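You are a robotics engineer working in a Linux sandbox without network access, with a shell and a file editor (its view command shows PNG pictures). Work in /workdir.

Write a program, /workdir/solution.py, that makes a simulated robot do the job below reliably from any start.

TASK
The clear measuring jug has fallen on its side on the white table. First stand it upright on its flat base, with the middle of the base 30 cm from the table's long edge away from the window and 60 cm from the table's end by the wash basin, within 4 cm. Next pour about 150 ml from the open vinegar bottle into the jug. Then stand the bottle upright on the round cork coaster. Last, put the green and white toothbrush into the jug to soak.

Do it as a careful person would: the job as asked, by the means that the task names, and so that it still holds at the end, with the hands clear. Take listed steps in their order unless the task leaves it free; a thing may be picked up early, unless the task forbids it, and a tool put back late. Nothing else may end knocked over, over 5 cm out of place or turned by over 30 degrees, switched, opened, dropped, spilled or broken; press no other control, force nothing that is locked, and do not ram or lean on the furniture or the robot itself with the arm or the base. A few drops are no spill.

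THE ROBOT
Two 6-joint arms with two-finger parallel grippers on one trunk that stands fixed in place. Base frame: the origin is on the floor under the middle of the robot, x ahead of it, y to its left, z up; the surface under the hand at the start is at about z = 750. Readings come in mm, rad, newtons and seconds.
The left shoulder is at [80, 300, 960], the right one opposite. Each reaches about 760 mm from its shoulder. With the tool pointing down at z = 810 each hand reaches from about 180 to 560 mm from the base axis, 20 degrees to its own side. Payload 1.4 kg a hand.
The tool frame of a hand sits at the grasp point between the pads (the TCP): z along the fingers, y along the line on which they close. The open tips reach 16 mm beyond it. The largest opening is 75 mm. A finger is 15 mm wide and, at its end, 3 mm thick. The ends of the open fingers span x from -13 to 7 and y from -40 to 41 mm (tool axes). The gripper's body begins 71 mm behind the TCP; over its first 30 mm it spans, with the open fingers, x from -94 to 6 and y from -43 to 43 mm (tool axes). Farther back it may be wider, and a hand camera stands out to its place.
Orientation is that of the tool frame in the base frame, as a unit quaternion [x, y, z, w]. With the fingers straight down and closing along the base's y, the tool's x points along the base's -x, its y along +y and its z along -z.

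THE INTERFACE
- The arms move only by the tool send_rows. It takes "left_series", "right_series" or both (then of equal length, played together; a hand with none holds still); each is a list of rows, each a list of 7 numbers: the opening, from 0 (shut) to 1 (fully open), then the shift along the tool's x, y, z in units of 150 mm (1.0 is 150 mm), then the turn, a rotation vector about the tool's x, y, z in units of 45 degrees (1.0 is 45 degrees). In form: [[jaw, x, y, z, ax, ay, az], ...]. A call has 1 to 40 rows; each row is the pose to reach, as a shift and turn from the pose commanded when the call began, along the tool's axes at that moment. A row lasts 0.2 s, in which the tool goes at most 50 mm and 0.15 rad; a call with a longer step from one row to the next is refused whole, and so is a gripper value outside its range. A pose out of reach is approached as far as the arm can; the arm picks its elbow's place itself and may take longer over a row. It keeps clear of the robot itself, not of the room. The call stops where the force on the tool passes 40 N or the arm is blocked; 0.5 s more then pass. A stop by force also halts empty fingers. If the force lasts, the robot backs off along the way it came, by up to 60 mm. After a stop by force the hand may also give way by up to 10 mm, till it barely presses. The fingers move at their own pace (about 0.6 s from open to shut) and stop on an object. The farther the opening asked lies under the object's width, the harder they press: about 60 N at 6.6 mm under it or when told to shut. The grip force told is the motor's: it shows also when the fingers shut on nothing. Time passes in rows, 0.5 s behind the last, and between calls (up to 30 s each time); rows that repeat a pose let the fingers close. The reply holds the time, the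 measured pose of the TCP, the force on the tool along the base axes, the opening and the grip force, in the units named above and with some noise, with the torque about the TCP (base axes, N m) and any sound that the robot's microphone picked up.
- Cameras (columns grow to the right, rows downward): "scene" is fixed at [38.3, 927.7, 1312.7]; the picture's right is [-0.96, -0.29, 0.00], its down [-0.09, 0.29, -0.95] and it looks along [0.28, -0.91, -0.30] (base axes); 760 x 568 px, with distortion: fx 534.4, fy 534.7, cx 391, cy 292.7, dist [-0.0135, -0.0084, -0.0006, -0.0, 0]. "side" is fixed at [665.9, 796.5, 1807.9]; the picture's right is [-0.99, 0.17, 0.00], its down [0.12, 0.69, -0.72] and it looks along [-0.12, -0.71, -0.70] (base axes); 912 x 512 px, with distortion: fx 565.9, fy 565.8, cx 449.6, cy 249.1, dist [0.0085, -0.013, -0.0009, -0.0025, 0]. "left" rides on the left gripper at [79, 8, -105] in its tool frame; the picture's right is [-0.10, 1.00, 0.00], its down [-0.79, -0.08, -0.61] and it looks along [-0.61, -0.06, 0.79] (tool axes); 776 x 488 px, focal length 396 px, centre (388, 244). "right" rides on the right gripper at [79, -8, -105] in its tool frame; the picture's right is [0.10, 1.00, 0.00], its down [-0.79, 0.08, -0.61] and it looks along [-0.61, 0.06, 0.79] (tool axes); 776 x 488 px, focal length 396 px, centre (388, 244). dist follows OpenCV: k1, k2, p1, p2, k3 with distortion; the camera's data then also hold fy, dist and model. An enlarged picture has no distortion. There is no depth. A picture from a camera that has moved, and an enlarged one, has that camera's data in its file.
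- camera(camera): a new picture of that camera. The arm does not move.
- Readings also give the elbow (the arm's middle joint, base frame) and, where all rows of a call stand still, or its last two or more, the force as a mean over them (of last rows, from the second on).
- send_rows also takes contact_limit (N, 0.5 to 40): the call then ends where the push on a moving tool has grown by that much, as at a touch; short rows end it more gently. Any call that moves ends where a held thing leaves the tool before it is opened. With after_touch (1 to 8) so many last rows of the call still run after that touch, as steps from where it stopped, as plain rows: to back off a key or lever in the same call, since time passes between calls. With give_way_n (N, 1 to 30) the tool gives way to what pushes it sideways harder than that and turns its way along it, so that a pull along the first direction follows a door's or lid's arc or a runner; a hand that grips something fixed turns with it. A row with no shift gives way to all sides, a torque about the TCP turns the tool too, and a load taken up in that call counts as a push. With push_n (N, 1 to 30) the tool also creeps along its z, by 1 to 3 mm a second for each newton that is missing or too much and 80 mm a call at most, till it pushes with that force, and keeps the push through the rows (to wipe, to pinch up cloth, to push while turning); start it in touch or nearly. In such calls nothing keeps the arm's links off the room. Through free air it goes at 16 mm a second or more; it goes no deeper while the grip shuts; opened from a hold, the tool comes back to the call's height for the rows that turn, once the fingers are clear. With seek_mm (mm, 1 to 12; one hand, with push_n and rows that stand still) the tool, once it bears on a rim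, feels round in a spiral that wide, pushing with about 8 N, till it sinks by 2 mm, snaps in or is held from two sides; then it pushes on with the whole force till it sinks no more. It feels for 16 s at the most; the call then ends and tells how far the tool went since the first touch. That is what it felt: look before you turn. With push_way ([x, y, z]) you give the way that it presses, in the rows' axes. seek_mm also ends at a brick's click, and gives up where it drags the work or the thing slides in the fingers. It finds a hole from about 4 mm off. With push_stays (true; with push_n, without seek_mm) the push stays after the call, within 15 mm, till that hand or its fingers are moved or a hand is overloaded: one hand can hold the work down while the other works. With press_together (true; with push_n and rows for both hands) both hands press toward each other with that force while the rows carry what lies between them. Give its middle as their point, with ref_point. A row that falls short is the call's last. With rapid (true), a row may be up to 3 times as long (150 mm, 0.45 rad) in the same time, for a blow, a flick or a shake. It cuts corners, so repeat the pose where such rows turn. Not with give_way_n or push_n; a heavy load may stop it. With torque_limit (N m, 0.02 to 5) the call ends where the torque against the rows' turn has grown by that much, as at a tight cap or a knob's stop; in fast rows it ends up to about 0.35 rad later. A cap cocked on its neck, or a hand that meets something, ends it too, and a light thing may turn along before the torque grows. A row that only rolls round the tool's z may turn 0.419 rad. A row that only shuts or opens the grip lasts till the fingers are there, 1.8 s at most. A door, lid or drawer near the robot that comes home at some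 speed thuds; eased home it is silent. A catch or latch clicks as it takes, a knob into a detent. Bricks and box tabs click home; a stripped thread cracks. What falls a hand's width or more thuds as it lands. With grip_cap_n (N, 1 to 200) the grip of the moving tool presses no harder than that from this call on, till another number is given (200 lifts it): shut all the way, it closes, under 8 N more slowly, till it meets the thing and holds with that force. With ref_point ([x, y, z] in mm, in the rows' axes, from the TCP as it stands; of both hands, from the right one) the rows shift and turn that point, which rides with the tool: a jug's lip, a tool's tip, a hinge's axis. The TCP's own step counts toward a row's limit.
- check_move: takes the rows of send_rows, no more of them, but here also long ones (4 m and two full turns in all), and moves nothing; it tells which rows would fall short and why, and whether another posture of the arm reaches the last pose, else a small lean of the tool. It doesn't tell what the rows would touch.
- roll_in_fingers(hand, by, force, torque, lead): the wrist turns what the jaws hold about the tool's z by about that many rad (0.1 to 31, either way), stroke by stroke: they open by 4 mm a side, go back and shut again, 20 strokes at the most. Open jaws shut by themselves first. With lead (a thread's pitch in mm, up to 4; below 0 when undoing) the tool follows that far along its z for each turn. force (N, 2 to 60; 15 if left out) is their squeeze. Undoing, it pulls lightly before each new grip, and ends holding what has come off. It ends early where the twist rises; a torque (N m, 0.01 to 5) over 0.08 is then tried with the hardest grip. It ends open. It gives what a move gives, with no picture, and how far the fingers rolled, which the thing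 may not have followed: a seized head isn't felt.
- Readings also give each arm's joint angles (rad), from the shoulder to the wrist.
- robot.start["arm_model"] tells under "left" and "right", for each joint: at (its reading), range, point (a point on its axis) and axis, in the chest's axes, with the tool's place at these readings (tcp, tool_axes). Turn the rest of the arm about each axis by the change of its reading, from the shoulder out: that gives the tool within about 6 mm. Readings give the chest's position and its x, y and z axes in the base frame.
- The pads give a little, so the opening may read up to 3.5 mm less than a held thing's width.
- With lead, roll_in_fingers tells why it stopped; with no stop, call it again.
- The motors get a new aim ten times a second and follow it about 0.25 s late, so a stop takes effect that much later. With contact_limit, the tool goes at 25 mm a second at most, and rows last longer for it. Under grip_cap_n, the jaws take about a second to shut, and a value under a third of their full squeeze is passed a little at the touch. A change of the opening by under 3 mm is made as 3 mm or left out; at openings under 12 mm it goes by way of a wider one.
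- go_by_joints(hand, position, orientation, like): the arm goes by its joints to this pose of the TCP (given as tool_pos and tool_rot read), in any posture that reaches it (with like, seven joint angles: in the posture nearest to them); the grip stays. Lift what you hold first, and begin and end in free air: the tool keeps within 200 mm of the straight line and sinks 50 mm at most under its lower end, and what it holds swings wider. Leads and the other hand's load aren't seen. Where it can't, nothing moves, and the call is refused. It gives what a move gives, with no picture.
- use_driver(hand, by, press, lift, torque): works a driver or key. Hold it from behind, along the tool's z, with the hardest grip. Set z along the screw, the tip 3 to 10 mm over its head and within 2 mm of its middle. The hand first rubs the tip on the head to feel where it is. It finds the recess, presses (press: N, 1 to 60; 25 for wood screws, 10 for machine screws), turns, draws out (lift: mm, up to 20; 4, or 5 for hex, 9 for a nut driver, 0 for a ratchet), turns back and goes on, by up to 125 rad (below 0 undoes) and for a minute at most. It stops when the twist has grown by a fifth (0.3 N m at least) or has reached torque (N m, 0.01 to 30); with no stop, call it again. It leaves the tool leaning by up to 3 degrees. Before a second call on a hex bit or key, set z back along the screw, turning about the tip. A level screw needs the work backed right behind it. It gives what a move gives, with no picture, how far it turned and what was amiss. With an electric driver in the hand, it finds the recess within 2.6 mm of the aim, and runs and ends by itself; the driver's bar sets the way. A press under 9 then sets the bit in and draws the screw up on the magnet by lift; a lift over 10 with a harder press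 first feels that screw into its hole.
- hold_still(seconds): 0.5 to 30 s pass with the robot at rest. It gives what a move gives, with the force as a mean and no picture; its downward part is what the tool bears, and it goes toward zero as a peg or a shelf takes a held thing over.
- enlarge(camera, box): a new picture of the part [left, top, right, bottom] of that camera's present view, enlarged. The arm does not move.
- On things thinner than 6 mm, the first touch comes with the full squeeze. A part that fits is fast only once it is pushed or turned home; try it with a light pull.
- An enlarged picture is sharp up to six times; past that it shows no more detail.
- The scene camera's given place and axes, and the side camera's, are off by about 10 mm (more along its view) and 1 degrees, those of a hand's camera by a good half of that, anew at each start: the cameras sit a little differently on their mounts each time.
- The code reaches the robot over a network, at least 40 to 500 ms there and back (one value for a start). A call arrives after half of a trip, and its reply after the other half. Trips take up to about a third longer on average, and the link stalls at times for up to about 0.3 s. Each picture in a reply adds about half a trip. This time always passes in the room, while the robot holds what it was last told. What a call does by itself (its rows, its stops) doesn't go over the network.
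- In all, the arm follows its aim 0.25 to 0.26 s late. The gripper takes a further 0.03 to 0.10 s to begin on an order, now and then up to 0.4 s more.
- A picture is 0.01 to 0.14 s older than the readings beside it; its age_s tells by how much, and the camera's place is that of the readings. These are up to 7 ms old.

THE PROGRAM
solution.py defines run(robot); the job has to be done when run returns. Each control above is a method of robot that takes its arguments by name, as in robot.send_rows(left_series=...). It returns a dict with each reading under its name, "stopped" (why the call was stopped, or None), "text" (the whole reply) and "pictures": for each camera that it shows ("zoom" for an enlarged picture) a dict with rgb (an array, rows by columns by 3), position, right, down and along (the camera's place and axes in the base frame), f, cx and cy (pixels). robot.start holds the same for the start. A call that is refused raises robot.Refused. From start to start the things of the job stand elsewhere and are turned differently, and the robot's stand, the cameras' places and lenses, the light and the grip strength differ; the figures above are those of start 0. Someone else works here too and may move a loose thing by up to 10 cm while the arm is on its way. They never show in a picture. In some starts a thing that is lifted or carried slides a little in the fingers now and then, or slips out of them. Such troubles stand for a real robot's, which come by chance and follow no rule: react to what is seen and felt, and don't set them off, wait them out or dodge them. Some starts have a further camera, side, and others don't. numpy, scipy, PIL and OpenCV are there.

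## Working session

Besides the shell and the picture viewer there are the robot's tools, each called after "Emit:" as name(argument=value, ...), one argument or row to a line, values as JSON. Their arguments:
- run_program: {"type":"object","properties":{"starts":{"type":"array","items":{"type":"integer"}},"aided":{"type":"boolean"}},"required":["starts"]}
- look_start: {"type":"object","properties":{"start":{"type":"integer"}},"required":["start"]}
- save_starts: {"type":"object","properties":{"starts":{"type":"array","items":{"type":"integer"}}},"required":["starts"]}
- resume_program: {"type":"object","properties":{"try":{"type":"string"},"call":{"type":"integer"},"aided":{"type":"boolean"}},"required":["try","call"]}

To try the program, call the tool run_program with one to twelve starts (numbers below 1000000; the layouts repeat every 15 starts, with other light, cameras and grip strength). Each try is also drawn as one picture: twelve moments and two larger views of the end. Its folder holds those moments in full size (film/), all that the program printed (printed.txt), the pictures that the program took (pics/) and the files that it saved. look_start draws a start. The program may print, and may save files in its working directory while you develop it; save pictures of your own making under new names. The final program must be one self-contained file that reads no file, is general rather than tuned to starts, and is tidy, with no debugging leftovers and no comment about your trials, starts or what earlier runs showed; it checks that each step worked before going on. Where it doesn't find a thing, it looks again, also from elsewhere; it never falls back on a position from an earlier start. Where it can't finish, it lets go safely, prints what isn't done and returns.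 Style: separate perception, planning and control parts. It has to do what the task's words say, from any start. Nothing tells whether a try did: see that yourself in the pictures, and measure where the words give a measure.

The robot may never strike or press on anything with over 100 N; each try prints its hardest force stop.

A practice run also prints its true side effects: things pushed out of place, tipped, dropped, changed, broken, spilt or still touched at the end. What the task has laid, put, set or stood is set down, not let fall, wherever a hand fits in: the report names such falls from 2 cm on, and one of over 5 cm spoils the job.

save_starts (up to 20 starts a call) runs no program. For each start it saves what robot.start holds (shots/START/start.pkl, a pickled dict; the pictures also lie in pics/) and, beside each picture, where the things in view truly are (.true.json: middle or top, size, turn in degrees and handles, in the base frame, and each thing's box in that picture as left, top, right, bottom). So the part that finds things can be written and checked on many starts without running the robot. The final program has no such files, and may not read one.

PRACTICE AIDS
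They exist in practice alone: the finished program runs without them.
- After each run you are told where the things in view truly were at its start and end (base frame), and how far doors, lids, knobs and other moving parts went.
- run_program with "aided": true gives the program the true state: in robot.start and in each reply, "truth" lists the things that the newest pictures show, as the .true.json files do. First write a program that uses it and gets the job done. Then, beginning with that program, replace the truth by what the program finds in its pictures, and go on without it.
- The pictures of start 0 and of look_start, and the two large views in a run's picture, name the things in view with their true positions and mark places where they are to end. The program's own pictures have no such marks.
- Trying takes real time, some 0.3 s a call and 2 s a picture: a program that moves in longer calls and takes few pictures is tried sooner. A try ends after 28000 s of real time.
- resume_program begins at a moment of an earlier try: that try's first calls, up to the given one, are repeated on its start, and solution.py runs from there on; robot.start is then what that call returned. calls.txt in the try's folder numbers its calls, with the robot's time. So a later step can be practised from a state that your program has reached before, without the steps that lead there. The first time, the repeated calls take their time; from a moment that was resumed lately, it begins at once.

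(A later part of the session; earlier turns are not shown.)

```bash
cd /workdir && cat src/b_perception.py
```

```text
# ======================================================================================
# Perception: pictures, and where the cameras and hands truly are
# ======================================================================================

FINGERTIP = np.array([5.0, 39.5, 16.0])          # outermost point of an open finger, as its camera sees it


def blur(image, sigma):
    return cv2.GaussianBlur(image, (0, 0), sigma)


def lookup(image, uv):
    """Values of an image at pixels (..., 2); zero outside it."""
    count = uv.size // 2
    flat = np.zeros((-(-count // 4096) * 4096, 2), np.float32)
    flat[:count] = uv.reshape(-1, 2)
    values = cv2.remap(image, flat.reshape(-1, 4096, 2), None, cv2.INTER_LINEAR)
    return values.reshape(len(flat), -1)[:count].reshape(uv.shape[:-1] + image.shape[2:])


class View:
    """A picture of a hand's camera, with the arm's state when it was taken."""
    DERIVED = {}                              # the images made from pictures most lately

    def __init__(self, picture, side, q, opening, load, whole=None):
        self.rgb = picture["rgb"]
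        self.f, self.centre = picture["f"], np.array([picture["cx"], picture["cy"]]) - 0.5
        self.side, self.q, self.opening, self.load = side, q, opening, load
        self.whole = whole                    # the view that this one is an enlarged part of
        self.own_pose = self.expected = None
        self.mask = np.ones(self.rgb.shape[:2], np.uint8)       # not hidden by the robot
        self.bare = np.ones_like(self.mask)                     # not hidden by a known thing
        self.texture = None

    def forget(self):
        self.rgb = self.mask = self.bare = None

    @property
    def pose(self):
        return (self.whole or self).own_pose

    @property
    def position(self):
        return self.pose[:3, 3]

    def as_felt(self, T):
        """A pose seen in this view, moved by the view's own error: where the arm must aim to meet it."""
        view = self.whole or self
        return view.expected @ inverse(view.pose) @ T

    def local(self, points):
        return self.centre + self.f * points[..., :2] / np.maximum(points[..., 2:], 1.0)

    def project(self, points):
        return self.local((np.asarray(points, float) - self.position) @ self.pose[:3, :3])

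    def rays(self, uv):
        """Directions through pixels, in the camera's axes."""
        xy = (np.asarray(uv, float) - self.centre) / self.f
        return np.concatenate([xy, np.ones(xy.shape[:-1] + (1,))], -1)

    def sees(self, points):
        return lookup(self.mask, self.project(points)) > 0

    def hide(self, points, margin, mask=None):
        """Take the outline of points, given in the camera's axes, out of the usable picture."""
        mask, points = self.mask if mask is None else mask, points[points[:, 2] > 15]
        if len(points) >= 3:
            hull = cv2.convexHull(np.clip(self.local(points), -2e4, 2e4).astype(np.int32))
            cv2.fillConvexPoly(mask, hull, 0)
            cv2.polylines(mask, [hull], True, 0, max(1, int(2 * margin * self.f)))

    def derived(self, name, make):
        image = View.DERIVED.pop((self, name), None)
        View.DERIVED[self, name] = image = make() if image is None else image
        if len(View.DERIVED) > 44:
            del View.DERIVED[next(iter(View.DERIVED))]
        return image

    @property
    def grey(self):
        return self.derived("grey", lambda: np.log(self.rgb.astype(np.float32).mean(2) + 4))

    def edges(self, sigma=0.0):
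        """Strength and doubled direction of sharp edges, spread over about sigma pixels."""
        level = int(np.clip(np.round(2 * np.log2(max(sigma, 0.7))), -1, 9))
        if level >= 0:
            return self.derived(("edges", level), lambda: blur(self.edges(), 2 ** (level / 2)))

        def make():
            fine = blur(self.grey, 0.8) - blur(self.grey, 4.0)
            gx, gy = cv2.Sobel(fine, cv2.CV_32F, 1, 0), cv2.Sobel(fine, cv2.CV_32F, 0, 1)
            xx, yy, xy = blur(gx * gx, 1.0), blur(gy * gy, 1.0), blur(gx * gy, 1.0)
            grain = 6 * np.median((xx + yy)[self.mask > 0]) + 1e-4
            return np.dstack([yy - xx, -2 * xy]) * (self.mask / (xx + yy + grain))[..., None]
        return self.derived("edges", make)

    def colour(self, name):
        """How surely each pixel is green, blue or cork, from 0 to 1, with the table taken as white."""
        def make():
            red, green, blue = np.moveaxis(self.tint() - (self.whole or self).white(), -1, 0)
            value = {"green": (green - np.maximum(red, blue) - 0.06) / 0.12,
                     "blue": (blue - np.maximum(red + 0.06, green) - 0.10) / 0.20,
                     "cork": np.minimum(red - blue - 0.33, 2 * (red - green - 0.12)) / 0.15}[name]
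            return (np.clip(value, 0, 1) * self.mask).astype(np.float32)
        return self.derived(name, make)

    def tint(self):
        light = np.log(blur(self.rgb.astype(np.float32), 0.8) + 10)
        return light - light.mean(2, keepdims=True)

    def white(self):
        bright = (self.mask > 0) & (self.grey >= np.median(self.grey[self.mask > 0]))
        return np.median(self.tint()[bright][::7], axis=0)


def hand_outlines(opening):
    """Convex pieces of a hand that its camera can see, in the tool frame."""
    gap = opening / 2
    pieces = [np.array(list(itertools.product((-96, 8), (-gap - 24, gap + 24), (-90, -64))), float)]
    for s in (-1, 1):
        tip = [(x, s * (gap + y), 14) for x in (-9, 7) for y in (0, 4)]
        pieces.append(np.array(tip + [(x, s * (gap + y), -66) for x in (-96, 8) for y in (0, 24)], float))
    return pieces


def find_fingertips(views):
    """Pixels of the two open fingertips, from pictures with differing backgrounds; None if they are unclear."""
    image = blur(np.max([v.grey - np.median(v.grey[:200]) for v in views], axis=0), 1.0)
    rows, columns = image.shape
    level = cv2.threshold(np.clip(image * 80 + 200, 0, 255).astype(np.uint8), 0, 1, cv2.THRESH_OTSU)[0]
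    labels = cv2.connectedComponents((image * 80 + 200 < level).astype(np.uint8))[1]
    tips = []
    for left, right in ((int(0.2 * columns), columns // 2), (columns // 2, int(0.8 * columns))):
        part = labels[:, left:right]
        counts = np.bincount(part[int(0.55 * rows):int(0.8 * rows)].ravel(), minlength=2)
        v, u = np.nonzero(part == 1 + np.argmax(counts[1:]))
        if len(v) < 2000 or not 0.25 * rows < v.min() < 0.6 * rows:
            return None
        tips.append([left + u[v <= v.min() + 3].mean(), v.min()])
    return np.array(tips)


class TableTexture:
    """The faint mottle of the table top in one view, laid out on a grid over the table."""
    STEP, PATCH = 2.0, 44
    ORIGIN = np.array([40.0, -800.0])
    GRID = np.stack(np.meshgrid(np.arange(40, 1040, STEP), np.arange(-800, 900, STEP), [TABLE_Z], indexing="ij"), -1)[:, :, 0]

    def __init__(self, view):
        self.pose = view.pose.copy()
        smooth = blur(view.grey, 2.0)
        steep = np.hypot(cv2.Sobel(smooth, cv2.CV_32F, 1, 0), cv2.Sobel(smooth, cv2.CV_32F, 0, 1)) / 8
        plain = cv2.erode(((steep < 0.009) & (view.mask * view.bare > 0)).astype(np.uint8), np.ones((5, 5)))
        uv = view.project(self.GRID)
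        near = np.linalg.norm(self.GRID - view.position, axis=-1) < min(750, 4 * (view.position[2] - TABLE_Z))
        valid = ((lookup(plain.astype(np.float32), uv) > 0.99) & near).astype(np.float32)
        image = lookup(blur(view.grey, max(0.7, 0.6 * view.f / (view.position[2] - TABLE_Z))), uv)
        for _ in range(2):
            image = (image - blur(image * valid, 4) / (blur(valid, 4) + 1e-6)) * valid
        image = np.clip(blur(image, 0.9) / (blur(valid, 0.9) + 1e-6) * valid / 0.008, -1, 1)
        self.image, self.valid = np.round(127 * image).astype(np.int8), valid.astype(np.uint8)

    def match(self, other, reach, most=36):
        """Pairs of table points (n, 2, 3) that show the same spot here and in the other view."""
        size, wide = self.PATCH, int(reach / self.STEP)
        mine, theirs = self.image.astype(np.float32), other.image.astype(np.float32)
        shared = cv2.blur(np.float32(self.valid * other.valid), (size, size), anchor=(0, 0))
        corners = np.argwhere(shared[wide:-wide - size:20, wide:-wide - size:20] > 0.55) * 20 + wide
        pairs = []
        for i, j in corners[np.unique(np.linspace(0, len(corners) - 1, min(most, len(corners))).astype(int))]:
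            here = np.s_[i:i + size, j:j + size]
            score = cv2.matchTemplate(theirs[i - wide:i + size + wide, j - wide:j + size + wide], mine[here], cv2.TM_CCORR)
            a, b = np.unravel_index(score.argmax(), score.shape)
            there = np.s_[i + a - wide:i + a - wide + size, j + b - wide:j + b - wide + size]
            energy = np.sqrt((mine[here] ** 2).sum() * (theirs[there] ** 2).sum())
            if min(a, b) < 1 or max(a, b) >= 2 * wide or score[a, b] < 0.22 * energy:
                continue
            fine = [0.5 * (s[0] - s[2]) / (s[0] - 2 * s[1] + s[2] - 1e-12) for s in (score[a - 1:a + 2, b], score[a, b - 1:b + 2])]
            weight = (self.valid[here] * other.valid[there])[..., None] + 1e-6
            point = (self.GRID[here] * weight).sum((0, 1)) / weight.sum()
            pairs.append([point, point + self.STEP * np.array([a - wide + fine[0], b - wide + fine[1], 0])])
        if len(pairs) < 5:
            return None
        pairs = np.array(pairs)
        model, good = cv2.estimateAffine2D(pairs[:, 0, :2].copy(), pairs[:, 1, :2].copy(), ransacReprojThreshold=2.0)
        if model is None or good.sum() < max(5, 0.35 * len(pairs)) or np.abs(model[:, :2] - np.eye(2)).max() > 0.15:
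            return None
        return pairs[good.ravel() > 0]


def gravity_torques(kinematics, q, load):
    """Rough torques (N m) of the arm's own weight and a load (kg, at the TCP) about its joints."""
    def energy(q):
        points, link, T = kinematics.chain(q)
        hand = T[..., 2, 3] + T[..., 2, :3] @ [-39, 0, -106]
        return points[..., 2] @ [0.5, 1.35, 0.75, 0.4] + 0.7 * hand + load * T[..., 2, 3]
    return np.stack([energy(q - 1e-3 * e) - energy(q + 1e-3 * e) for e in np.eye(6)], -1) * 9.81e-3 / 2e-3


class Calibration:
    """Fits the joints' offsets, sag and play and the cameras' mounts to what the pictures have in common."""
    # per arm: joint offsets (6), sag per N m (6), play (6), mount turn (3) and shift (3), base shift (3)
    MEAN = np.r_[0, 0, 0, 0.03, 0, 0, np.zeros(21)]
    SPREAD = np.r_[0.015, 0.015, 0.015, 0.04, 0.02, 0.02, 1e-6, 0.001, 0.002, 0.01, 0.01, 0.01,
                   1e-6, 0.003, 1e-6, 0.01, 0.01, 0.005, [0.008] * 3, [4.0] * 3, [2.0] * 3]
    VIEW_SPREAD = np.r_[[0.006] * 3, [1.6] * 3]

    def __init__(self, kinematics, mounts):
        self.kinematics, self.mounts = kinematics, mounts
        self.parameters = {side: self.MEAN.copy() for side in SIDES}
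        self.views, self.errors, self.matches, self.fingertips = [], [], {}, {}

    def joint_error(self, side, q, load=0.0, p=None):
        p = self.parameters[side] if p is None else p
        torque = gravity_torques(self.kinematics[side], q, load)
        return p[:6] + p[6:12] * torque + p[12:18] * np.tanh(torque / [1, 0.8, 0.8, 0.08, 0.06, 0.015])

    def tool(self, side, q, load=0.0, p=None):
        """The tool's true pose at these joint readings."""
        p = self.parameters[side] if p is None else p
        return shift(p[24:27]) @ self.kinematics[side].forward(q + self.joint_error(side, q, load, p))

    def readings(self, side, T, load=0.0):
        """The joint readings at which the tool truly has these poses."""
        q = self.kinematics[side].inverse(shift(-self.parameters[side][24:27]) @ T)[0]
        return q - self.joint_error(side, q - self.parameters[side][:6], load)

    def mount(self, side, p=None):
        p = self.parameters[side] if p is None else p
        return self.mounts[side] @ pose(turn(p[18:21]), p[21:24])

    def place(self, view, error=np.zeros(6)):
        view.expected = self.tool(view.side, view.q, view.load) @ self.mount(view.side)
        view.own_pose = pose(turn(error[:3]) @ view.expected[:3, :3], view.expected[:3, 3] + error[3:])

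    def add(self, view):
        self.place(view)
        self.views.append(view)
        self.errors.append(np.zeros(6))
        if len(self.views) > 24:
            self.views[-25].forget()

    def texture(self, i):
        view = self.views[i]
        if view.texture is None or view.rgb is not None and np.abs((view.texture.pose - view.pose) * [400, 400, 400, 1]).max() > 2:
            view.texture = TableTexture(view)
        return view.texture

    def connect(self, i, reach, partners=4):
        """Match one view with those that it overlaps most, of both arms. Returns how many matched."""
        mine = self.texture(i)
        overlap = np.array([(mine.valid[::4, ::4] * v.texture.valid[::4, ::4]).sum(dtype=int) if j != i and v.texture else 0
                            for j, v in enumerate(self.views)])
        order = [j for j in np.argsort(-overlap) if overlap[j] > 250]
        across = [j for j in order if self.views[j].side != self.views[i].side][:1]
        found = 0
        for j in dict.fromkeys(across + order[:2 * partners]):
            theirs = self.texture(j)
            pairs = mine.match(theirs, reach)
            if pairs is not None:
                self.matches.pop((j, i), None)
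                self.matches[i, j] = (apply(inverse(mine.pose), pairs[:, 0]), apply(inverse(theirs.pose), pairs[:, 1]))
                found += 1
            if found >= partners:
                break
        return found

    def register(self, reaches=(60, 30, 8)):
        """Match all views with each other, ever more narrowly, and fit."""
        for reach in reaches:
            self.matches = {}
            for i in range(len(self.views)):
                self.texture(i)
            for i in range(len(self.views)):
                self.connect(i, reach)
            self.solve()

    def solve(self, rounds=6):
        """Gauss-Newton on the arms' parameters and each view's own error, in units of their spreads."""
        size, count = len(self.MEAN), len(self.views)
        for step in range(rounds):
            x = np.concatenate([(self.parameters[s] - self.MEAN) / self.SPREAD for s in SIDES] +
                               [e / self.VIEW_SPREAD for e in self.errors])
            H, g = np.eye(len(x)), x.copy()
            moves = self.pose_derivatives()
            for (i, j), rays in self.matches.items():
                (a, da), (b, db) = (self.table_points(self.views[k], r) for k, r in zip((i, j), rays))
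                noise = 0.8 * np.sqrt(max(1, len(a) / 8))
                weight = 1 / (noise ** 2 * (1 + ((a - b) ** 2).sum(1) / (1.5 + 60 / 4 ** step) ** 2))
                J = np.concatenate([da, -db], -1)
                chain = np.vstack([moves[i], moves[j]])
                used = np.nonzero(chain.any(0))[0]
                chain = chain[:, used]
                H[np.ix_(used, used)] += chain.T @ np.einsum("n,nki,nkj->ij", weight, J, J) @ chain
                g[used] += chain.T @ np.einsum("n,nki,nk->i", weight, J, a - b)
            for side, (view, tips) in self.fingertips.items():
                def miss(p):
                    local = apply(inverse(self.mount(side, p)), FINGERTIP * [[1, -1, 1], [1, 1, 1]])
                    return (view.local(local) - tips).ravel() / 1.5
                p, part = self.parameters[side], np.arange(size) + size * SIDES.index(side)
                J = np.stack([(miss(p + 0.01 * d) - miss(p)) / 0.01 for d in np.diag(self.SPREAD)], -1)
                H[np.ix_(part, part)] += J.T @ J
                g[part] += J.T @ miss(p)
            x = x - np.linalg.solve(H, g)
            for k, side in enumerate(SIDES):
                self.parameters[side] = self.MEAN + self.SPREAD * x[k * size:(k + 1) * size]
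            self.errors = list(x[2 * size:].reshape(count, 6) * self.VIEW_SPREAD)
            for view, error in zip(self.views, self.errors):
                self.place(view, error)

    def pose_derivatives(self):
        """How each view's camera turns and shifts with each unknown: (views, 6, unknowns)."""
        size, count = len(self.MEAN), len(self.views)
        moves = np.zeros((count, 6, 2 * size + 6 * count))
        for i in range(count):
            moves[i, :, 2 * size + 6 * i:2 * size + 6 * i + 6] = np.diag(self.VIEW_SPREAD)
        for k, side in enumerate(SIDES):
            which = [i for i, v in enumerate(self.views) if v.side == side]
            if not which:
                continue
            q, load = (np.array([getattr(self.views[i], name) for i in which]) for name in ("q", "load"))
            steps = self.parameters[side] + np.vstack([np.zeros(size), 0.01 * np.diag(self.SPREAD)])
            now, *changed = [self.tool(side, q, load, p) @ self.mount(side, p) for p in steps]
            for n, T in enumerate(changed):
                moves[which, :, k * size + n] = np.c_[turn_of(T @ inverse(now)), T[:, :3, 3] - now[:, :3, 3]] / 0.01
        return moves

    @staticmethod
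    def table_points(view, rays):
        """Where rays meet the table (n, 2), and how that changes as the camera turns and shifts (n, 2, 6)."""
        d = rays @ view.pose[:3, :3].T
        d = d * (TABLE_Z - view.position[2]) / d[:, 2:]
        onto = np.eye(3)[:2] - d[:, :2, None] / d[:, 2:, None] * UP
        return view.position[:2] + d[:, :2], np.concatenate([np.cross(d[:, None], onto), onto], -1)
```

```bash
cd /workdir && cat src/b_things.py
```

```text
# --------------------------------------------------------------------------------------
# Perception: finding the things
# --------------------------------------------------------------------------------------

WORK_AREA = ((150.0, 760.0), (-620.0, 660.0))       # the part of the table that is searched


def curve(points):
    """The middles and directions of the pieces of a line through points (..., n, 3)."""
    return (points[..., 1:, :] + points[..., :-1, :]) / 2, np.diff(points, axis=-2)


def ring(radius, z, count):
    return curve(heading(np.linspace(0, 2 * np.pi, count + 1)) * np.reshape(radius, (-1, 1)) + [0, 0, z])


def flanks(eye, lower, upper, count):
    """The two outlines of a cone between two (radius, height), as seen from eyes (n, 3)."""
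    (r0, z0), (r1, z1) = lower, upper
    at_eye = r0 + (r1 - r0) / (z1 - z0) * (eye[:, 2] - z0)
    spread = np.arccos(np.clip(at_eye / (np.hypot(eye[:, 0], eye[:, 1]) + 1e-6), -1, 1))
    radii, heights = np.linspace(r0, r1, count + 1)[:, None], np.linspace(z0, z1, count + 1)[:, None]
    return [curve(heading(np.arctan2(eye[:, 1], eye[:, 0]) + s * spread)[:, None] * radii + heights * UP) for s in (-1, 1)]


def jug_body(eye, n):
    return [ring(Jug.RIM_RADIUS, Jug.HEIGHT, 3 * n), ring(Jug.BASE_RADIUS - 1, 2, 3 * n),
            *flanks(eye, (Jug.radius(6), 6), (Jug.radius(130), 130), 3 * n // 2)]


def jug_outline(eye, n):
    angle = np.linspace(-np.pi, np.pi, 4 * n + 1)
    rim = Jug.RIM_RADIUS + Jug.SPOUT * np.exp(-((np.abs(angle) - np.pi) / 0.31) ** 2)
    bar = np.linspace(Jug.HANDLE[-1], Jug.HANDLE[-3], n + 1)
    across = unit(np.cross(bar - eye[:, None], UP)) * Jug.HANDLE_HALF
    across = unit(across) * Jug.HANDLE_HALF
    return [curve(heading(angle) * rim[:, None] + [0, 0, Jug.HEIGHT]), curve(bar + across), curve(bar - across),
            *jug_body(eye, n)[1:]]


def bottle_outline(eye, n):
    lines = [ring(Bottle.RADIUS, z, 2 * n) for z in Bottle.LABEL] + [ring(Bottle.RADIUS - 2, 2, n)]
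    lines += [ring(Bottle.RING_RADIUS, Bottle.RING_Z + z, n) for z in (-2.5, 2.5)] + [ring(Bottle.LIP_RADIUS, Bottle.HEIGHT, n)]
    return lines + flanks(eye, (Bottle.RADIUS, 10), (Bottle.RADIUS, 128), 2 * n) + flanks(eye, (30.3, 145), (17.7, 180), n)


def coaster_outline(eye, n):
    return [ring(Coaster.RADIUS, Coaster.HEIGHT - 1, 6 * n)]


def brush_outline(eye, n):
    x = np.linspace(-Brush.HALF + 4, Brush.HALF - 4, 3 * n + 1)
    line = x[:, None] * [1, 0, 0]
    across = unit(np.cross(eye[:, None] - line, [1, 0, 0])) * np.interp(x, Brush.STATIONS, Brush.RADII)[:, None]
    return [curve(line + across), curve(line - across)]


def edge_support(view, outline, poses, blur_mm=0.0, detail=10):
    """For each pose and each point of the outline, how well the picture has an edge along it there."""
    relative = inverse(view.pose) @ poses
    lines = outline(inverse(relative)[:, :3, 3], detail)
    points, ways = (np.concatenate([np.broadcast_to(line[k], (len(poses),) + line[k].shape[-2:]) for line in lines], 1)
                    .astype(np.float32) for k in (0, 1))
    relative = relative.astype(np.float32)
    points, ways = apply(relative, points), ways @ np.swapaxes(relative[:, :3, :3], 1, 2)
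    u, v = (ways[..., k] * points[..., 2] - points[..., k] * ways[..., 2] for k in (0, 1))
    pixels = view.local(points)
    field = lookup(view.edges(blur_mm * view.f / max(np.median(points[:, 0, 2]), 100)), pixels)
    return (field[..., 0] * (u * u - v * v) + field[..., 1] * 2 * u * v) / (u * u + v * v + 1e-9), pixels


def edge_score(views, outline, poses, blur_mm=0.0, detail=10):
    return sum(edge_support(view, outline, poses, blur_mm, detail)[0].mean(1) for view in views)


def agreement(views, outline, T):
    """The mean support of the outline where it is in view, and how many whole views of it that makes."""
    total = seen = 0.0
    for view in views:
        support, pixels = edge_support(view, outline, T[None])
        total, seen = total + support.mean(), seen + lookup(view.mask, pixels).mean()
    return total / (seen + 1e-6), seen


def confidence(views, outline, T):
    support, seen = agreement(views, outline, T)
    return support * seen / (seen + 1)


def fit_outline(views, outline, start, spread, pivot, blurs=(4, 3, 2, 1.4, 1, 0.7, 0, 0), axes=np.eye(3)):
    """The pose near start that fits the edges best. Spread: of its turn about the pivot and its shift, along the axes."""
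    rng, spread, samples = np.random.default_rng(0), np.asarray(spread, float), 120
    middle = apply(start, [pivot])[0]

    def moved(x):
        x = x * spread
        return pose(turn(x[..., :3] @ axes.T), middle + x[..., 3:] @ axes.T) @ shift(-middle) @ start

    mean, shape = np.zeros(6), np.eye(6)
    for blur_mm in np.repeat(blurs, 2):
        x = mean + rng.normal(size=(samples, 6)) @ np.linalg.cholesky(shape).T
        x[0] = mean
        score = edge_score(views, outline, moved(x), blur_mm)
        best = x[np.argsort(-score + 0.004 * abs(score.max()) * (x ** 2).sum(1))[:samples // 8]]
        shape = 0.3 * shape + 0.7 * (best - mean).T @ (best - mean) / len(best) + 1e-5 * np.eye(6)
        mean = best.mean(0)
    return moved(mean)


def area_grid(z, step, near=None, reach=130.0):
    """A level grid of points (n, m, 3) over the work area, or round a place."""
    bounds = WORK_AREA if near is None else [(c - reach, c + reach) for c in near[:2]]
    return np.stack(np.meshgrid(*(np.arange(a, b, step) for a, b in bounds), [z], indexing="ij"), -1)[:, :, 0]


def colour_share(views, name, points):
    """In what share of the views that see them the points have that colour; one view alone counts less."""
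    total = seen = 0.0
    for view in views:
        pixels = view.project(points)
        total, seen = total + lookup(view.colour(name), pixels), seen + lookup(view.mask, pixels).astype(np.float32)
    return total / (seen + 0.3)


def peaks(score, points, count, apart):
    """Indices of the highest scores whose points lie apart."""
    score, points, found = score.ravel().copy(), points.reshape(score.size, -1), []
    while len(found) < count and np.isfinite(score.max()):
        found.append(int(score.argmax()))
        score[np.linalg.norm(points - points[found[-1]], axis=1) < apart] = -np.inf
    return found


def viewing(views, point, radius):
    """The views that show something of a ball round the point."""
    probes = point + radius * np.vstack([np.eye(3), -np.eye(3), np.zeros((1, 3))])
    return [view for view in views if view.sees(probes).sum() >= 2]


def best_fit(views, outline, starts, spread, pivot, least):
    """Fit from several starts. The best pose, if its outline is supported well enough."""
    fits = []
    for start in starts:
        useful = viewing(views, apply(start, [pivot])[0], 50)
        if useful:
            T = fit_outline(useful, outline, start, spread, pivot)
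            support, seen = agreement(useful, outline, T)
            if support > least and seen > 1.2:
                fits.append(T)
    return max(fits, key=lambda T: confidence(views, outline, T), default=None)


def find_table_corner(views):
    """Pose of the corner between the near long edge and the left end, x across the table; None if unclear."""
    def line(axis, offsets, along):
        slopes = np.radians(np.arange(-6, 6.01, 0.2))
        grid = np.stack(np.meshgrid(offsets, along, [TABLE_Z], indexing="ij"), -1)[:, :, 0][..., [axis, 1 - axis, 2]]
        total, seen = np.zeros((2,) + grid.shape[:2], np.float32)
        for view in views:
            pixels = view.project(grid)
            way = unit(view.project(grid + np.eye(3)[1 - axis]) - pixels)
            field = lookup(view.edges(1.4), pixels)
            total += field[..., 0] * (way[..., 0] ** 2 - way[..., 1] ** 2) + field[..., 1] * 2 * way.prod(-1)
            seen += lookup(view.mask, pixels)
        evidence = total / (seen + 0.7)
        rows = np.arange(len(offsets))[:, None] + slopes[:, None, None] * (along - along.mean()) / (offsets[1] - offsets[0])
        score = lookup(evidence, np.stack(np.broadcast_arrays(np.arange(len(along)), rows), -1)).mean(-1)
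        k, i = np.unravel_index(score.argmax(), score.shape)
        return offsets[i] - slopes[k] * along.mean(), slopes[k], score[k, i]

    x0, dx, front = line(0, np.arange(80, 400, 1.0), np.arange(-200, 620, 5.0))
    y0, dy, end = line(1, np.arange(380, 850, 1.0), x0 + np.arange(10, 400, 5.0))
    if min(front, end) < 0.15 or abs(dx + dy) > 0.04:
        return None
    x = (x0 + dx * y0) / (1 - dx * dy)
    return pose(about(2, -dx), [x, y0 + dy * x, TABLE_Z])


def find_coaster(views, near=None):
    grid = area_grid(TABLE_Z + Coaster.HEIGHT, 4.0, near, 200.0)
    radius = 4.0 * np.hypot(*np.mgrid[-16:17, -16:17])
    inner, outer = radius < Coaster.RADIUS - 3, (radius > Coaster.RADIUS + 4) & (radius < 66)
    score = cv2.filter2D(colour_share(views, "cork", grid), -1, inner / inner.sum() - 0.7 * outer / outer.sum())
    if score.max() < 0.4:
        return None
    start = shift(grid.reshape(-1, 3)[score.argmax()] - [0, 0, Coaster.HEIGHT])
    return best_fit(views, coaster_outline, [start], [0, 0, 0, 4, 4, 0], (0, 0, 0), 0.15)


def find_bottle(views, near=None, base=TABLE_Z):
    """The standing bottle, by its blue neck ring and label and then by its outline."""
    grid = area_grid(base, 2.0, near, 150.0)
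    radius = 2.0 * np.hypot(*np.mgrid[-19:20, -19:20])
    band, disc = np.abs(radius - Bottle.RING_RADIUS + 1) < 2, radius < Bottle.RADIUS + 3
    neck = cv2.filter2D(colour_share(views, "blue", grid + Bottle.RING_Z * UP), -1, band / band.sum())
    label = sum(cv2.filter2D(colour_share(views, "blue", grid + z * UP), -1, disc / disc.sum()) for z in (25, 70, 115))
    score = neck * np.minimum(label, 0.15)
    starts = shift(grid.reshape(-1, 3)[[k for k in peaks(score, grid, 8, 25) if score.ravel()[k] > 0.1 * score.max()]])
    if score.max() < 0.003:
        return None
    starts = starts[np.argsort(-edge_score(views, bottle_outline, starts, 2.0))[:2]]
    return best_fit(views, bottle_outline, starts, [0, 0, 0, 4, 4, 0], (0, 0, 120), 0.25)


def lying_jug(middle, yaw, roll=0.0):
    """Poses of the jug on its side with its mouth toward yaw; at roll 0 the handle points down."""
    R = about(2, yaw) @ about(1, np.pi / 2 - Jug.TAPER) @ about(2, roll)
    return pose(R, middle) @ shift([0, 0, -Jug.HEIGHT / 2])


def jug_candidates(views, places, poses_at, count):
    """The most promising of the poses (places, ways, 4, 4) that poses_at gives."""
    total, seen = np.zeros((len(places), poses_at(places[:1]).shape[1])), np.zeros(len(places))
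    for view in views:
        shown = view.sees(places[:, None] + circle(50, 0, 6)).mean(1)
        for part in np.array_split(np.nonzero(shown > 0.3)[0], 8):
            if len(part):
                poses = poses_at(places[part]).reshape(-1, 4, 4)
                total[part] += edge_score([view], jug_body, poses, 4.0, 4).reshape(len(part), -1)
                seen[part] += shown[part]
    poses = poses_at(places).reshape(-1, 4, 4)
    ends = apply(poses, [[0, 0, 0], [0, 0, Jug.HEIGHT]])
    return poses[peaks(total / (seen[:, None] + 1.5), ends, count, 45)]


def find_jug(views, near=None):
    """The jug, lying or standing."""
    pivot, yaws = (0, 0, Jug.HEIGHT / 2), np.radians(np.arange(0, 360, 12))
    places = area_grid(TABLE_Z + Jug.radius(pivot[2]) + 2, 10.0, near).reshape(-1, 3)
    lying = jug_candidates(views, places, lambda p: lying_jug(p[:, None], yaws), 6)
    places = area_grid(TABLE_Z + pivot[2], 6.0, near).reshape(-1, 3)
    standing = jug_candidates(views, places, lambda p: shift(p[:, None] - pivot), 3)
    fits = [best_fit(views, jug_body, lying, [0.03, 0.03, 0.08, 6, 6, 2.5], pivot, 0.25),
            best_fit(views, jug_body, standing, [0, 0, 0, 5, 5, 0], pivot, 0.25)]
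    fits = [T for T in fits if T is not None]
    return turned_jug(views, max(fits, key=lambda T: confidence(views, jug_body, T))) if fits else None


def turned_jug(views, body):
    """The jug turned about its axis to where its handle and spout are seen."""
    pivot = (0, 0, Jug.HEIGHT / 2)
    views = viewing(views, apply(body, [pivot])[0], 70)
    poses = body @ pose(about(2, np.radians(np.arange(0, 360, 3))))
    poses = poses[apply(poses, Jug.HANDLE)[..., 2].min(1) > TABLE_Z - 2]
    start = poses[edge_score(views, jug_outline, poses, 1.5).argmax()]
    spread = [0, 0, 0.03, 1.5, 1.5, 0] if is_upright(body) else [0.015] * 3 + [1.5] * 3
    return fit_outline(views, jug_outline, start, spread, pivot, (1.4, 1, 0.7, 0, 0))


def find_brush(views, near=None):
    """The lying brush, by its green grip; the head is on the side where the outline goes on."""
    grid = area_grid(TABLE_Z + Brush.AXIS_Z, 2.0, near, 200.0)
    share, offsets = colour_share(views, "green", grid), 2.0 * np.moveaxis(np.mgrid[-22:23, -22:23], 0, -1)
    yaws, scores = np.radians(np.arange(0, 180, 7.5)), []
    for yaw in yaws:
        along, across = np.abs(np.moveaxis(offsets @ about(2, yaw)[:2, :2], -1, 0))
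        inner, outer = (along < 29) & (across < 4.5), (along < 40) & (across > 10) & (across < 16)
        scores.append(cv2.filter2D(share, -1, inner / inner.sum() - 1.5 * outer / outer.sum()))
    best, yaw = np.max(scores, 0), yaws[np.argmax(scores, 0)]
    starts = [pose(about(2, yaw.ravel()[k] + flip), grid.reshape(-1, 3)[k]) @ shift([-np.mean(Brush.GREEN), 0, 0])
              for k in peaks(best, grid, 2, 60) if best.ravel()[k] > 0.35 for flip in (0, np.pi)]
    pivot = (np.mean(Brush.GREEN), 0, 0)
    T = best_fit(views, brush_outline, starts, [0, 0, 0.05, 1.5, 1.5, 1], pivot, 0.25)
    return None if T is None else slide_to_grip(views, T)


def slide_to_grip(views, T, reach=15):
    """The brush's pose, slid along its length to where its green grip is seen."""
    x = np.arange(-Brush.HALF - reach, reach + 10, 1.0)
    share = colour_share(views, "green", apply(T, x[:, None] * [1, 0, 0]))
    slides = np.arange(-reach, reach + 0.1, 0.5)
    inside = np.abs(x - slides[:, None] - np.mean(Brush.GREEN)) < np.ptp(Brush.GREEN) / 2
    score = inside @ (share - 0.4 * share.max()) - 0.01 * np.abs(slides)
    return T @ shift([slides[score.argmax()], 0, 0])


def find_sprayer(views):
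    """The spray bottle, by its green nozzle, trigger and collar."""
    grid, yaws = area_grid(TABLE_Z, 4.0), np.radians(np.arange(0, 360, 10))
    layers = [blur(colour_share(views, "green", grid + z * UP), 1.0) for _, _, z in Sprayer.GREEN]
    cells = np.moveaxis(np.indices(grid.shape[:2]), 0, -1)
    score = np.array([sum(lookup(layer, (cells + offset[:2] / 4.0)[..., ::-1])
                          for layer, offset in zip(layers, Sprayer.GREEN @ about(2, yaw).T)) for yaw in yaws])
    k, i, j = np.unravel_index(score.argmax(), score.shape)
    return pose(about(2, yaws[k]), grid[i, j]) if score.max() > 0.4 * len(layers) else None
```

```bash
cd /workdir && cat src/c_planning.py src/c_plans.py
```

```text
# ======================================================================================
# Planning
# ======================================================================================

STAND = np.array([[-110, -470, 790], [150, 470, 857.0]])       # the plate that carries the arms
MAST = np.array([[-40, 0, 850], [-40, 0, 1700.0]])
JOINT_SLACK = 0.07
CLUTTER = 8.0                                                   # added to the table, for the low things on it
PARKED = np.array([0, -0.3, 1.3, 1.3, np.pi / 2, 0])


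def hand_spheres(side, opening):
    """Spheres (x, y, z, radius) that cover a hand, in its tool frame; the fingers come first."""
    levels = [(11, 3, (2, -4)), (0, 4, (2, -9)), (-14, 5, (1, -10, -20)), (-28, 7, (0, -16, -32)),
              (-43, 9, (-2, -20, -37, -54)), (-58, 11, (-4, -24, -44, -64, -84))]
    fingers = [(x, s * (opening / 2 + r), z, r) for s in (-1, 1) for z, r, xs in levels for x in xs]
    plate = [(x, y, -77, 15) for x in (-82, -63, -44, -25, -6) for y in (-31, -10, 10, 31)]
    motors = [(-44, 0, z, 34) for z in (-105, -135, -165, -180)] + [(-83, 0, -97, 16)]
    y = 8 if side == "left" else -8
    camera = [(x, y, -120, 10) for x in (0, 18, 36, 54)] + [(80, y, -119, 21)]
    return np.array(fingers + plate + motors + camera, float)


FINGER_SPHERES = 38


def arm_spheres(kinematics, hand, q):
    """Centres (..., n, 3) and radii of spheres over the hand, the wrist and the two long links."""
    points, link, T = kinematics.chain(q)
    shoulder, elbow, end, wrist = np.moveaxis(points, -2, 0)
    links = [(wrist - 70 * link[..., 0], 46), (wrist + 40 * link[..., 0], 30), (end, 46)]
    links += [(elbow + s * (end - elbow), 44) for s in (0.8, 0.6, 0.4, 0.2)] + [(elbow, 56)]
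    links += [(shoulder + s * (elbow - shoulder), 40) for s in (0.8, 0.6, 0.4, 0.2)]
    centres = np.concatenate([apply(T, hand[:, :3]), np.stack([c for c, _ in links], -2)], -2)
    return centres, np.r_[hand[:, 3], [r for _, r in links]]


def skin(centres, radii):
    """Points on the surfaces of spheres."""
    directions = unit([v for v in itertools.product((-1, 0, 1), repeat=3) if any(v)])
    return (centres[..., None, :] + radii[:, None, None] * directions).reshape(-1, 3)


def segment_distance(points, a, b):
    a, b = a[..., None, :], b[..., None, :]
    s = np.clip(((points - a) * (b - a)).sum(-1) / ((b - a) ** 2).sum(-1), 0, 1)
    return np.linalg.norm(points - a - s[..., None] * (b - a), axis=-1)


class Space:
    """The free space of one arm, with what it holds, among the things on the table and the other arm."""

    def __init__(self, arm, other, clouds, limits, opening=MAX_OPENING, load=None):
        self.kinematics, self.limits, self.other_shoulder = arm.kinematics, limits, other.kinematics.base
        self.hand = hand_spheres(arm.side, opening)
        self.own = len(self.hand)
        if load is not None:
            self.hand = np.vstack([self.hand, np.c_[load, np.zeros(len(load))]])
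        self.tree = cKDTree(np.vstack(list(clouds) + [[[0, 0, -1000]]]))
        centres, radii = arm_spheres(other.kinematics, hand_spheres(other.side, MAX_OPENING), other.q)
        column = other.kinematics.base + [[10, 0, 0], [0, 0, -60]]
        self.other = cKDTree(skin(np.vstack([centres, column]), np.r_[radii, 55, 55]))

    def clearance(self, q, low=0.0, enough=60.0):
        """The least gap to anything, up to enough; the table counts as lower by low for fingers and load."""
        q = np.asarray(q, float)
        centres, radii = arm_spheres(self.kinematics, self.hand, q)
        held = len(self.hand)
        height = centres[..., 2] - TABLE_Z - CLUTTER
        height[..., :FINGER_SPHERES] += low
        height[..., self.own:held] += low
        gap = np.minimum(height, (self.limits[:, 3] - centres @ self.limits[:, :3].T).min(-1))
        outside = np.maximum(STAND[0] - centres, centres - STAND[1])
        gap = np.minimum(gap, np.linalg.norm(np.maximum(outside, 0), axis=-1))
        gap = np.minimum(gap, segment_distance(centres, *MAST) - 45)
        for tree, extra in ((self.tree, 0), (self.other, 15)):
            gap = np.minimum(gap, tree.query(centres, distance_upper_bound=enough + 75)[0] - extra)
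        gap = (gap - radii).min(-1)

        shoulder, elbow, end, _ = np.moveaxis(self.kinematics.chain(q)[0], -2, 0)
        base = self.kinematics.base
        near, size = centres[..., :held + 3, :], radii[:held + 3]
        own = np.minimum(segment_distance(near, base + [10, 0, 0], base - [0, 0, 100]) - 48,
                         segment_distance(near, shoulder, elbow) - 30) - size
        front = np.r_[:FINGER_SPHERES, self.own - 5:held]
        fore = segment_distance(centres[..., front, :], elbow, end) - 30 - radii[front]
        return np.minimum(np.minimum(gap, enough), np.minimum(own.min(-1), fore.min(-1)) + 10)

    def solve(self, T):
        """Joint angles for tool poses, and whether they are within easy reach."""
        q, slack = self.kinematics.inverse(T)
        return q, slack > JOINT_SLACK

    def rate(self, poses, low=0.0, wanted=30.0):
        """How easily the tool goes through each series of poses (..., n, 4, 4): 1 is with ease, below 0 not at all."""
        q, slack = self.kinematics.inverse(poses)
        slack = slack.min(-1) - JOINT_SLACK
        smooth = np.abs(np.diff(q, axis=-2)).max((-1, -2)) < 0.45
        rating = np.where(smooth, np.minimum(slack / 0.3, 1), -1.0)
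        rating = np.minimum(rating, np.sin(q[..., 4]).min(-1) / 0.35)
        for part in np.array_split(np.flatnonzero(rating > 0), 1 + rating.size // 400):
            if len(part):
                gap = self.clearance(q.reshape(-1, *q.shape[-2:])[part], low, wanted).min(-1)
                rating.flat[part] = np.minimum(rating.flat[part], (gap - 4) / (wanted - 4))
        return rating

    def levelled(self, q, up):
        """Postures near q in which the tool's direction up is plumb."""
        T = self.kinematics.forward(q)
        now = T[..., :3, :3] @ up
        T[..., :3, :3] = turn(unit(np.cross(now, UP)) * np.arccos(np.clip(now[..., 2:], -1, 1))) @ T[..., :3, :3]
        return self.kinematics.inverse(T)

    def leg(self, a, b, up=None):
        """Postures from a to b, or None where they leave the arm's reach."""
        q = np.linspace(a, b, int(np.abs(b - a).max() / 0.04) + 3)
        if up is None:
            return q
        q, slack = self.levelled(q, up)
        least = min(JOINT_SLACK / 2, slack[0], slack[-1])
        return q if slack.min() >= least and np.abs(np.diff(q, axis=0)).max() < 0.2 else None

    def is_free(self, q, ends, margin):
        """Whether postures keep the margin; near the ends (posture, gap) that gap is enough."""
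        if q is None:
            return False
        need = np.min([np.minimum(margin, gap - 2 + 20 * np.abs(q - end).max(-1)) for end, gap in ends], axis=0)
        return all((self.clearance(q[part], enough=margin + 1) >= need[part]).all()
                   for part in (slice(3, None, 6), slice(None)) if len(q[part]))

    def route(self, start, goal, up=None, margin=25.0, tries=500):
        """A free path of postures, by a tree grown from both ends and then cut short; None if there is none."""
        ends = [(q, max(float(self.clearance(q)), -5.0)) for q in (start, goal)]

        def free(a, b):
            return self.is_free(self.leg(a, b, up), ends, margin)

        corners = [start, goal] if free(start, goal) else self.search(start, goal, up, margin, tries, free)
        if corners is None:
            return None
        path, i = [], 0
        while i < len(corners) - 1:
            j = next(j for j in range(len(corners) - 1, i, -1) if j == i + 1 or free(corners[i], corners[j]))
            path.append(self.leg(corners[i], corners[j], up))
            i = j
        return np.vstack(path)

    def search(self, start, goal, up, margin, tries, free):
        rng = np.random.default_rng(0)
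        count = 12 * tries
        spread = np.linspace(0.15, 0.9, count)[:, None]
        via = start + rng.uniform(0, 1, (count, 1)) * (goal - start) + spread * rng.normal(size=(count, 6))
        slack = self.kinematics.slack(via)
        if up is not None:
            via, slack = self.levelled(via, up)
        via = via[slack > JOINT_SLACK][:3 * tries]
        via = via[self.clearance(via) > margin + 5][:tries]
        length = np.linalg.norm(via - start, axis=1) + np.linalg.norm(via - goal, axis=1)
        trees = [[[start]], [[goal]]]
        for q in via[np.argsort(length)]:
            ways = []
            for tree in trees:
                nearest = sorted(tree, key=lambda way: np.linalg.norm(way[-1] - q))[:2]
                options = [tree[0]] + [way for way in nearest if way is not tree[0]]
                way = next((way for way in options if free(way[-1], q)), None)
                if way is not None:
                    tree.append(way + [q])
                    ways.append(tree[-1])
            if len(ways) == 2:
                return ways[0] + ways[1][-2::-1]
        return None


def viewing_postures(space, mount, target, eye, roam=25.0, roll=None, count=4000, margin=35.0):
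    """Postures, best first, whose camera stands near the eye and has the target above the fingers."""
    rng = np.random.default_rng(1)
    offset = rng.normal(size=(count, 3)) * np.linspace(0, 3 * roam, count)[:, None]
    aim = np.c_[rng.normal(0, 0.12, count), rng.normal(-0.25, 0.07, count), np.ones(count)]
    along = unit(target - eye - offset)
    spin = rng.normal(size=(count, 3))
    seen = tool_axes(along, np.cross(along, spin))
    own = tool_axes(aim, np.cross(aim, [1, 0, 0]))
    q, ok = space.solve(pose(seen @ np.swapaxes(own, 1, 2), eye + offset) @ inverse(mount))
    cost = np.linalg.norm(offset, axis=1) / roam + 4 * np.linalg.norm(aim[:, :2] - [0, -0.25], axis=1)
    cost += 3 * np.maximum(0, np.abs(q[:, 4] - np.pi / 2) - 1.0)
    if roll is not None:
        cost += 1.5 * np.abs(space.kinematics.sign * q[:, 5] - roll)
    q = q[ok][np.argsort(cost[ok])][:300]
    return q[space.clearance(q) > margin] if len(q) else q


class Scene:
    """Where the table and the things on it were last seen."""
    SHAPES = {"jug": Jug, "bottle": Bottle, "brush": Brush, "sprayer": Sprayer}

    def __init__(self):
        self.corner, self.poses = None, {}

    def __getitem__(self, name):
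        return self.poses.get(name)

    def __setitem__(self, name, T):
        self.poses[name] = T

    @property
    def jug_place(self):
        return apply(self.corner, [[FROM_LONG_EDGE, -FROM_END, 0]])[0]

    def clouds(self, without=()):
        return [apply(T, self.SHAPES[name].points()) for name, T in self.poses.items()
                if T is not None and name in self.SHAPES and name not in without]

    def limits(self):
        """Half spaces that keep the arms off the dispenser, the basin and the wall."""
        if self.corner is None:
            return np.array([[1, 0, 0, 660], [0, 1, 0, 800], [0, -1, 0, 560.0]])
        across, along, corner = self.corner[:3, 0], self.corner[:3, 1], self.corner[:3, 3]
        return np.array([[*across, across @ corner + 510], [*along, along @ corner + 150], [*-along, 1250 - along @ corner]])


def backed(poses, lengths):
    """Tool poses (..., 4, 4) drawn back along the fingers by each of the lengths: (..., n, 4, 4)."""
    return poses[..., None, :, :] @ shift(-np.outer(lengths, UP))


def raised(poses, heights):
    return shift(np.outer(heights, UP)) @ poses[..., None, :, :]


def gap_to(clouds, points):
    """The least distance from each set of points (..., n, 3) to the clouds, up to 100."""
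    tree = cKDTree(np.vstack(list(clouds) + [[[0, 0, -1000]]]))
    return np.minimum(tree.query(points, distance_upper_bound=100)[0].min(-1), 100)


def fits_hand(grasps, shape, opening, least):
    """Which grasps (tool poses in the thing's frame) let the open hand come in without touching the thing."""
    hand, tree = hand_spheres("left", opening), cKDTree(shape.points(4.0))
    gap = tree.query(apply(backed(grasps, (0, 15, 30)), hand[:, :3]))[0] - hand[:, 3]
    return (gap[..., :FINGER_SPHERES].min((1, 2)) > least) & (gap[..., FINGER_SPHERES:].min((1, 2)) > 7)


class Handling:
    """How a thing is taken: the opening, from how far the hand comes, and the opening's range once it is held."""

    def __init__(self, opening, standoffs, held, mass, low):
        self.opening, self.standoffs, self.held, self.mass, self.low = opening, standoffs, held, mass, low


HANDLING = {"jug": Handling(38.0, (80, 34), (-1, 9), 0.12, 25.0),
            "bottle": Handling(MAX_OPENING, (85, 52), (58, 70), 0.7, 25.0),
            "brush": Handling(44.0, (90, 35), (4, 18), 0.0, 60.0)}


def jug_grasps():
    """Pinches of the wall at the rim, clear of handle and spout, with the fingers slanted along the rim."""
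    grasps = np.array([pose(tool_axes(-UP, way * heading(place)) @ about(1, -slant), heading(place) * 58 + [0, 0, 134])
                       for place in np.radians(np.r_[45:136:15, -135:-44:15]) for way in (1, -1)
                       for slant in np.radians([0, 20, 35, 45, 55])])
    return grasps[fits_hand(grasps, Jug, HANDLING["jug"].opening, 1.5)]


def bottle_grasps():
    """Grips round the body from the side, the fingers along x and a little downward."""
    grasps = np.array([pose(about(1, dip) @ tool_axes([1, 0, 0], [0, way, 0]), [0, 0, height]) @ shift([0, 0, 4])
                       for way in (1, -1) for height in (92, 106) for dip in np.radians([10, 18, 25, 34])])
    return grasps[fits_hand(grasps, Bottle, MAX_OPENING, 1.0)]


def brush_grasps():
    """Grips across the handle near its end, the fingers slanted toward the head."""
    grasps = []
    for x, way, slant in itertools.product((-75, -62), (1, -1), np.radians([-15, 0, 12, 24, 36])):
        R = about(1, -slant) @ tool_axes(-UP, [0, way, 0])
        lowest = (np.array([[-9, 0, 13], [0, 0, 16], [7, 0, 16]]) @ R[2]).min()
        grasps.append(pose(R, np.array([x, 0, 0]) - R[:, 2] * (lowest + Brush.AXIS_Z - 1.5) / R[2, 2]))
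    return np.array(grasps)


def rate_pick(space, name, tools):
    way = np.concatenate([backed(tools, np.linspace(HANDLING[name].standoffs[0], 0, 4)), raised(tools, (25, 50))], -3)
    return space.rate(way, HANDLING[name].low)


def rate_place(space, name, tools):
    way = np.concatenate([raised(tools, (50, 25)), backed(tools, np.linspace(0, HANDLING[name].standoffs[0], 4))], -3)
    return space.rate(way, HANDLING[name].low)


def ranked(rating, count):
    """Index tuples of the best ratings above zero."""
    order = np.argsort(-rating, axis=None)[:count]
    return [np.unravel_index(k, rating.shape) for k in order if rating.flat[k] > 0]


def joint_rating(*ratings):
    """Mostly the worst of the ratings; the others decide between equals."""
    ratings = np.broadcast_arrays(*ratings)
    return np.min(ratings, axis=0) * (1 + 0.3 * np.mean(np.clip(ratings, 0, 1), axis=0))


def jug_goals(scene):
    """The jug's poses at its place, and how well each leaves room round it; the handle should not face the bottle."""
    goals = pose(about(2, np.radians(np.arange(0, 360, 10))), scene.jug_place)
    room = (gap_to(scene.clouds(without=("jug", "brush")), apply(goals, Jug.points(15))) - 8) / 35
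    return goals, np.minimum(room, 1.0 - 0.35 * np.maximum(0, goals[:, :3, 0] @ unit([-0.5, 1, 0])))


def plan_jug(space, scene):
    """Options (rating, grasp, goal), best first, for taking the jug to its place."""
    grasps, (goals, room) = jug_grasps(), jug_goals(scene)
    pick = rate_pick(space, "jug", scene["jug"] @ grasps)
    grasps, pick = grasps[pick > 0], pick[pick > 0]
    rating = joint_rating(pick[:, None], rate_place(space, "jug", goals @ grasps[:, None]), room)
    return [(rating[k, m], grasps[k], goals[m]) for k, m in ranked(rating, 6)]


def spun(T, step=10):
    return T @ pose(about(2, np.radians(np.arange(0, 360, step))))


class Pour:
    """The held bottle's poses as it tips toward a heading, its lip as low over the jug as bottle and hand allow."""
    TILTS = np.radians(np.arange(0, 111, 5))
    LIP = np.array([Bottle.LIP_RADIUS, 0, Bottle.HEIGHT])
    SHORT = np.interp(np.degrees(TILTS), [0, 15, 45, 110], [120, 100, 20, 20])     # of the jug's middle

    def __init__(self, grasp, spin, way):
        self.way, self.spin = way, spin
        hand = hand_spheres("left", 2 * Bottle.RADIUS)
        body = np.vstack([Bottle.points(6.0), skin(apply(grasp, hand[:, :3]), hand[:, 3] + 6)]) @ about(2, spin).T
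        body = (body - self.LIP) @ np.swapaxes(about(1, self.TILTS), 1, 2)
        aside = np.maximum(np.hypot(body[..., 0] - self.SHORT[:, None], body[..., 1]) - Jug.RIM_RADIUS - 8, 0)
        heights = (np.where(aside < 14, Jug.HEIGHT + np.sqrt(np.maximum(14 ** 2 - aside ** 2, 0)), 42) - body[..., 2]).max(1)
        self.heights = np.maximum(np.maximum.accumulate(heights[::-1])[::-1], Jug.HEIGHT + 28)

    def poses(self, jug, tilts):
        """Bottle poses (ways, tilts, 4, 4)."""
        way = np.asarray(self.way)[..., None]
        lip = jug[:3, 3] - np.interp(tilts, self.TILTS, self.SHORT)[:, None] * heading(way)
        lip = lip + np.interp(tilts, self.TILTS, self.heights)[:, None] * UP
        return pose(about(2, way) @ about(1, tilts), lip) @ shift(-self.LIP) @ pose(about(2, self.spin))


def plan_pour(space, scene, grasp):
    """Options (rating, pour), best first."""
    ways = np.radians(np.arange(0, 360, 15))
    spins = np.radians(np.arange(-90, 91, 22.5)) - np.arctan2(grasp[1, 2], grasp[0, 2])
    others = scene.clouds(without=("bottle", "jug")) + [apply(scene["jug"], np.vstack([Jug.HANDLE, [-72, 0, Jug.HEIGHT]]))]
    open_view = 0.8 + 0.2 * heading(ways) @ unit((space.other_shoulder - scene["jug"][:3, 3]) * [0.3, 1, 0])
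    rating = []
    for spin in spins:
        pour = Pour(grasp, spin, ways)
        bottles = pour.poses(scene["jug"], np.radians(np.arange(0, 101, 10)))
        room = gap_to(others, apply(bottles, Bottle.points(25))).min(-1)
        drop = np.interp(np.radians(70), pour.TILTS, pour.heights) - Jug.HEIGHT
        rating.append(joint_rating(space.rate(bottles @ grasp, wanted=16.0), (room - 8) / 14, min(1, 45 / drop), open_view))
    rating = np.array(rating)
    return [(rating[k, m], Pour(grasp, spins[k], ways[m])) for k, m in ranked(rating, 8)]


def plan_set_down(space, name, goals, grasp, room=1.0):
    """Options (rating, goal), best first."""
    rating = joint_rating(rate_place(space, name, goals @ grasp), room)
    return [(rating[k], goals[k]) for k, in ranked(rating, 8)]


def coaster_goals(scene):
    return spun(shift(scene["coaster"][:3, 3] + Coaster.HEIGHT * UP))


def plan_bottle(space, scene, pouring):
    """Options (rating, grasp, None), best first, for a grasp that serves for the pour and for the coaster."""
    options = []
    for grasp in bottle_grasps():
        later = [plan_set_down(space, "bottle", coaster_goals(scene), grasp)]
        later += [plan_pour(space, scene, grasp)] if pouring else []
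        if all(later):
            grasps = spun(np.eye(4)) @ grasp
            upright = 1.0 if grasp[2, 0] < 0 else 0.5
            rating = joint_rating(rate_pick(space, "bottle", scene["bottle"] @ grasps), upright,
                                  *[min(option[0][0], 1.0) for option in later])
            options += [(rating[k], grasps[k], None) for k, in ranked(rating, 3)]
    return sorted(options, key=lambda option: -option[0])[:8]


def brush_goals(scene):
    """Poses of the brush with its head on the jug's floor and its handle leaning toward the far rim."""
    ways, leans, spins = np.meshgrid(np.radians(np.arange(0, 360, 20)), np.radians([6, 15, 24]),
                                     np.radians(np.arange(0, 360, 30)), indexing="ij")
    R = about(2, ways) @ about(1, np.pi / 2 - leans) @ about(0, spins)
    head = scene["jug"][:3, 3] + heading(ways) * 30 + (Jug.FLOOR + 4) * UP
    spout = np.abs(heading(ways) @ scene["jug"][:3, 0])
    return (pose(R, head) @ shift([-Brush.HALF, 0, 0])).reshape(-1, 4, 4), (1 - 1.2 * (0.42 - leans) - 0.05 * spout).ravel()


def plan_dip(space, scene, grasp):
    """Options (rating, goal), best first, for lowering the brush into the jug from above its rim."""
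    goals, liking = brush_goals(scene)
    tools = goals @ grasp
    way = np.concatenate([raised(tools, np.linspace(Jug.HEIGHT + 25, 0, 5)), backed(tools, (25, 50))], -3)
    rating = joint_rating(space.rate(way, wanted=16.0), liking)
    return [(rating[k], goals[k]) for k, in ranked(rating, 8)]


def plan_brush(space, scene):
    """Options (rating, grasp, None), best first, for a grasp with which the brush goes into the jug."""
    grasps = brush_grasps()
    pick = rate_pick(space, "brush", scene["brush"] @ grasps)
    dip = [max([r for r, _ in plan_dip(space, scene, g)], default=-1) if p > 0 else -1 for g, p in zip(grasps, pick)]
    rating = joint_rating(pick, dip)
    return [(rating[k], grasps[k], None) for k, in ranked(rating, 4)]
```

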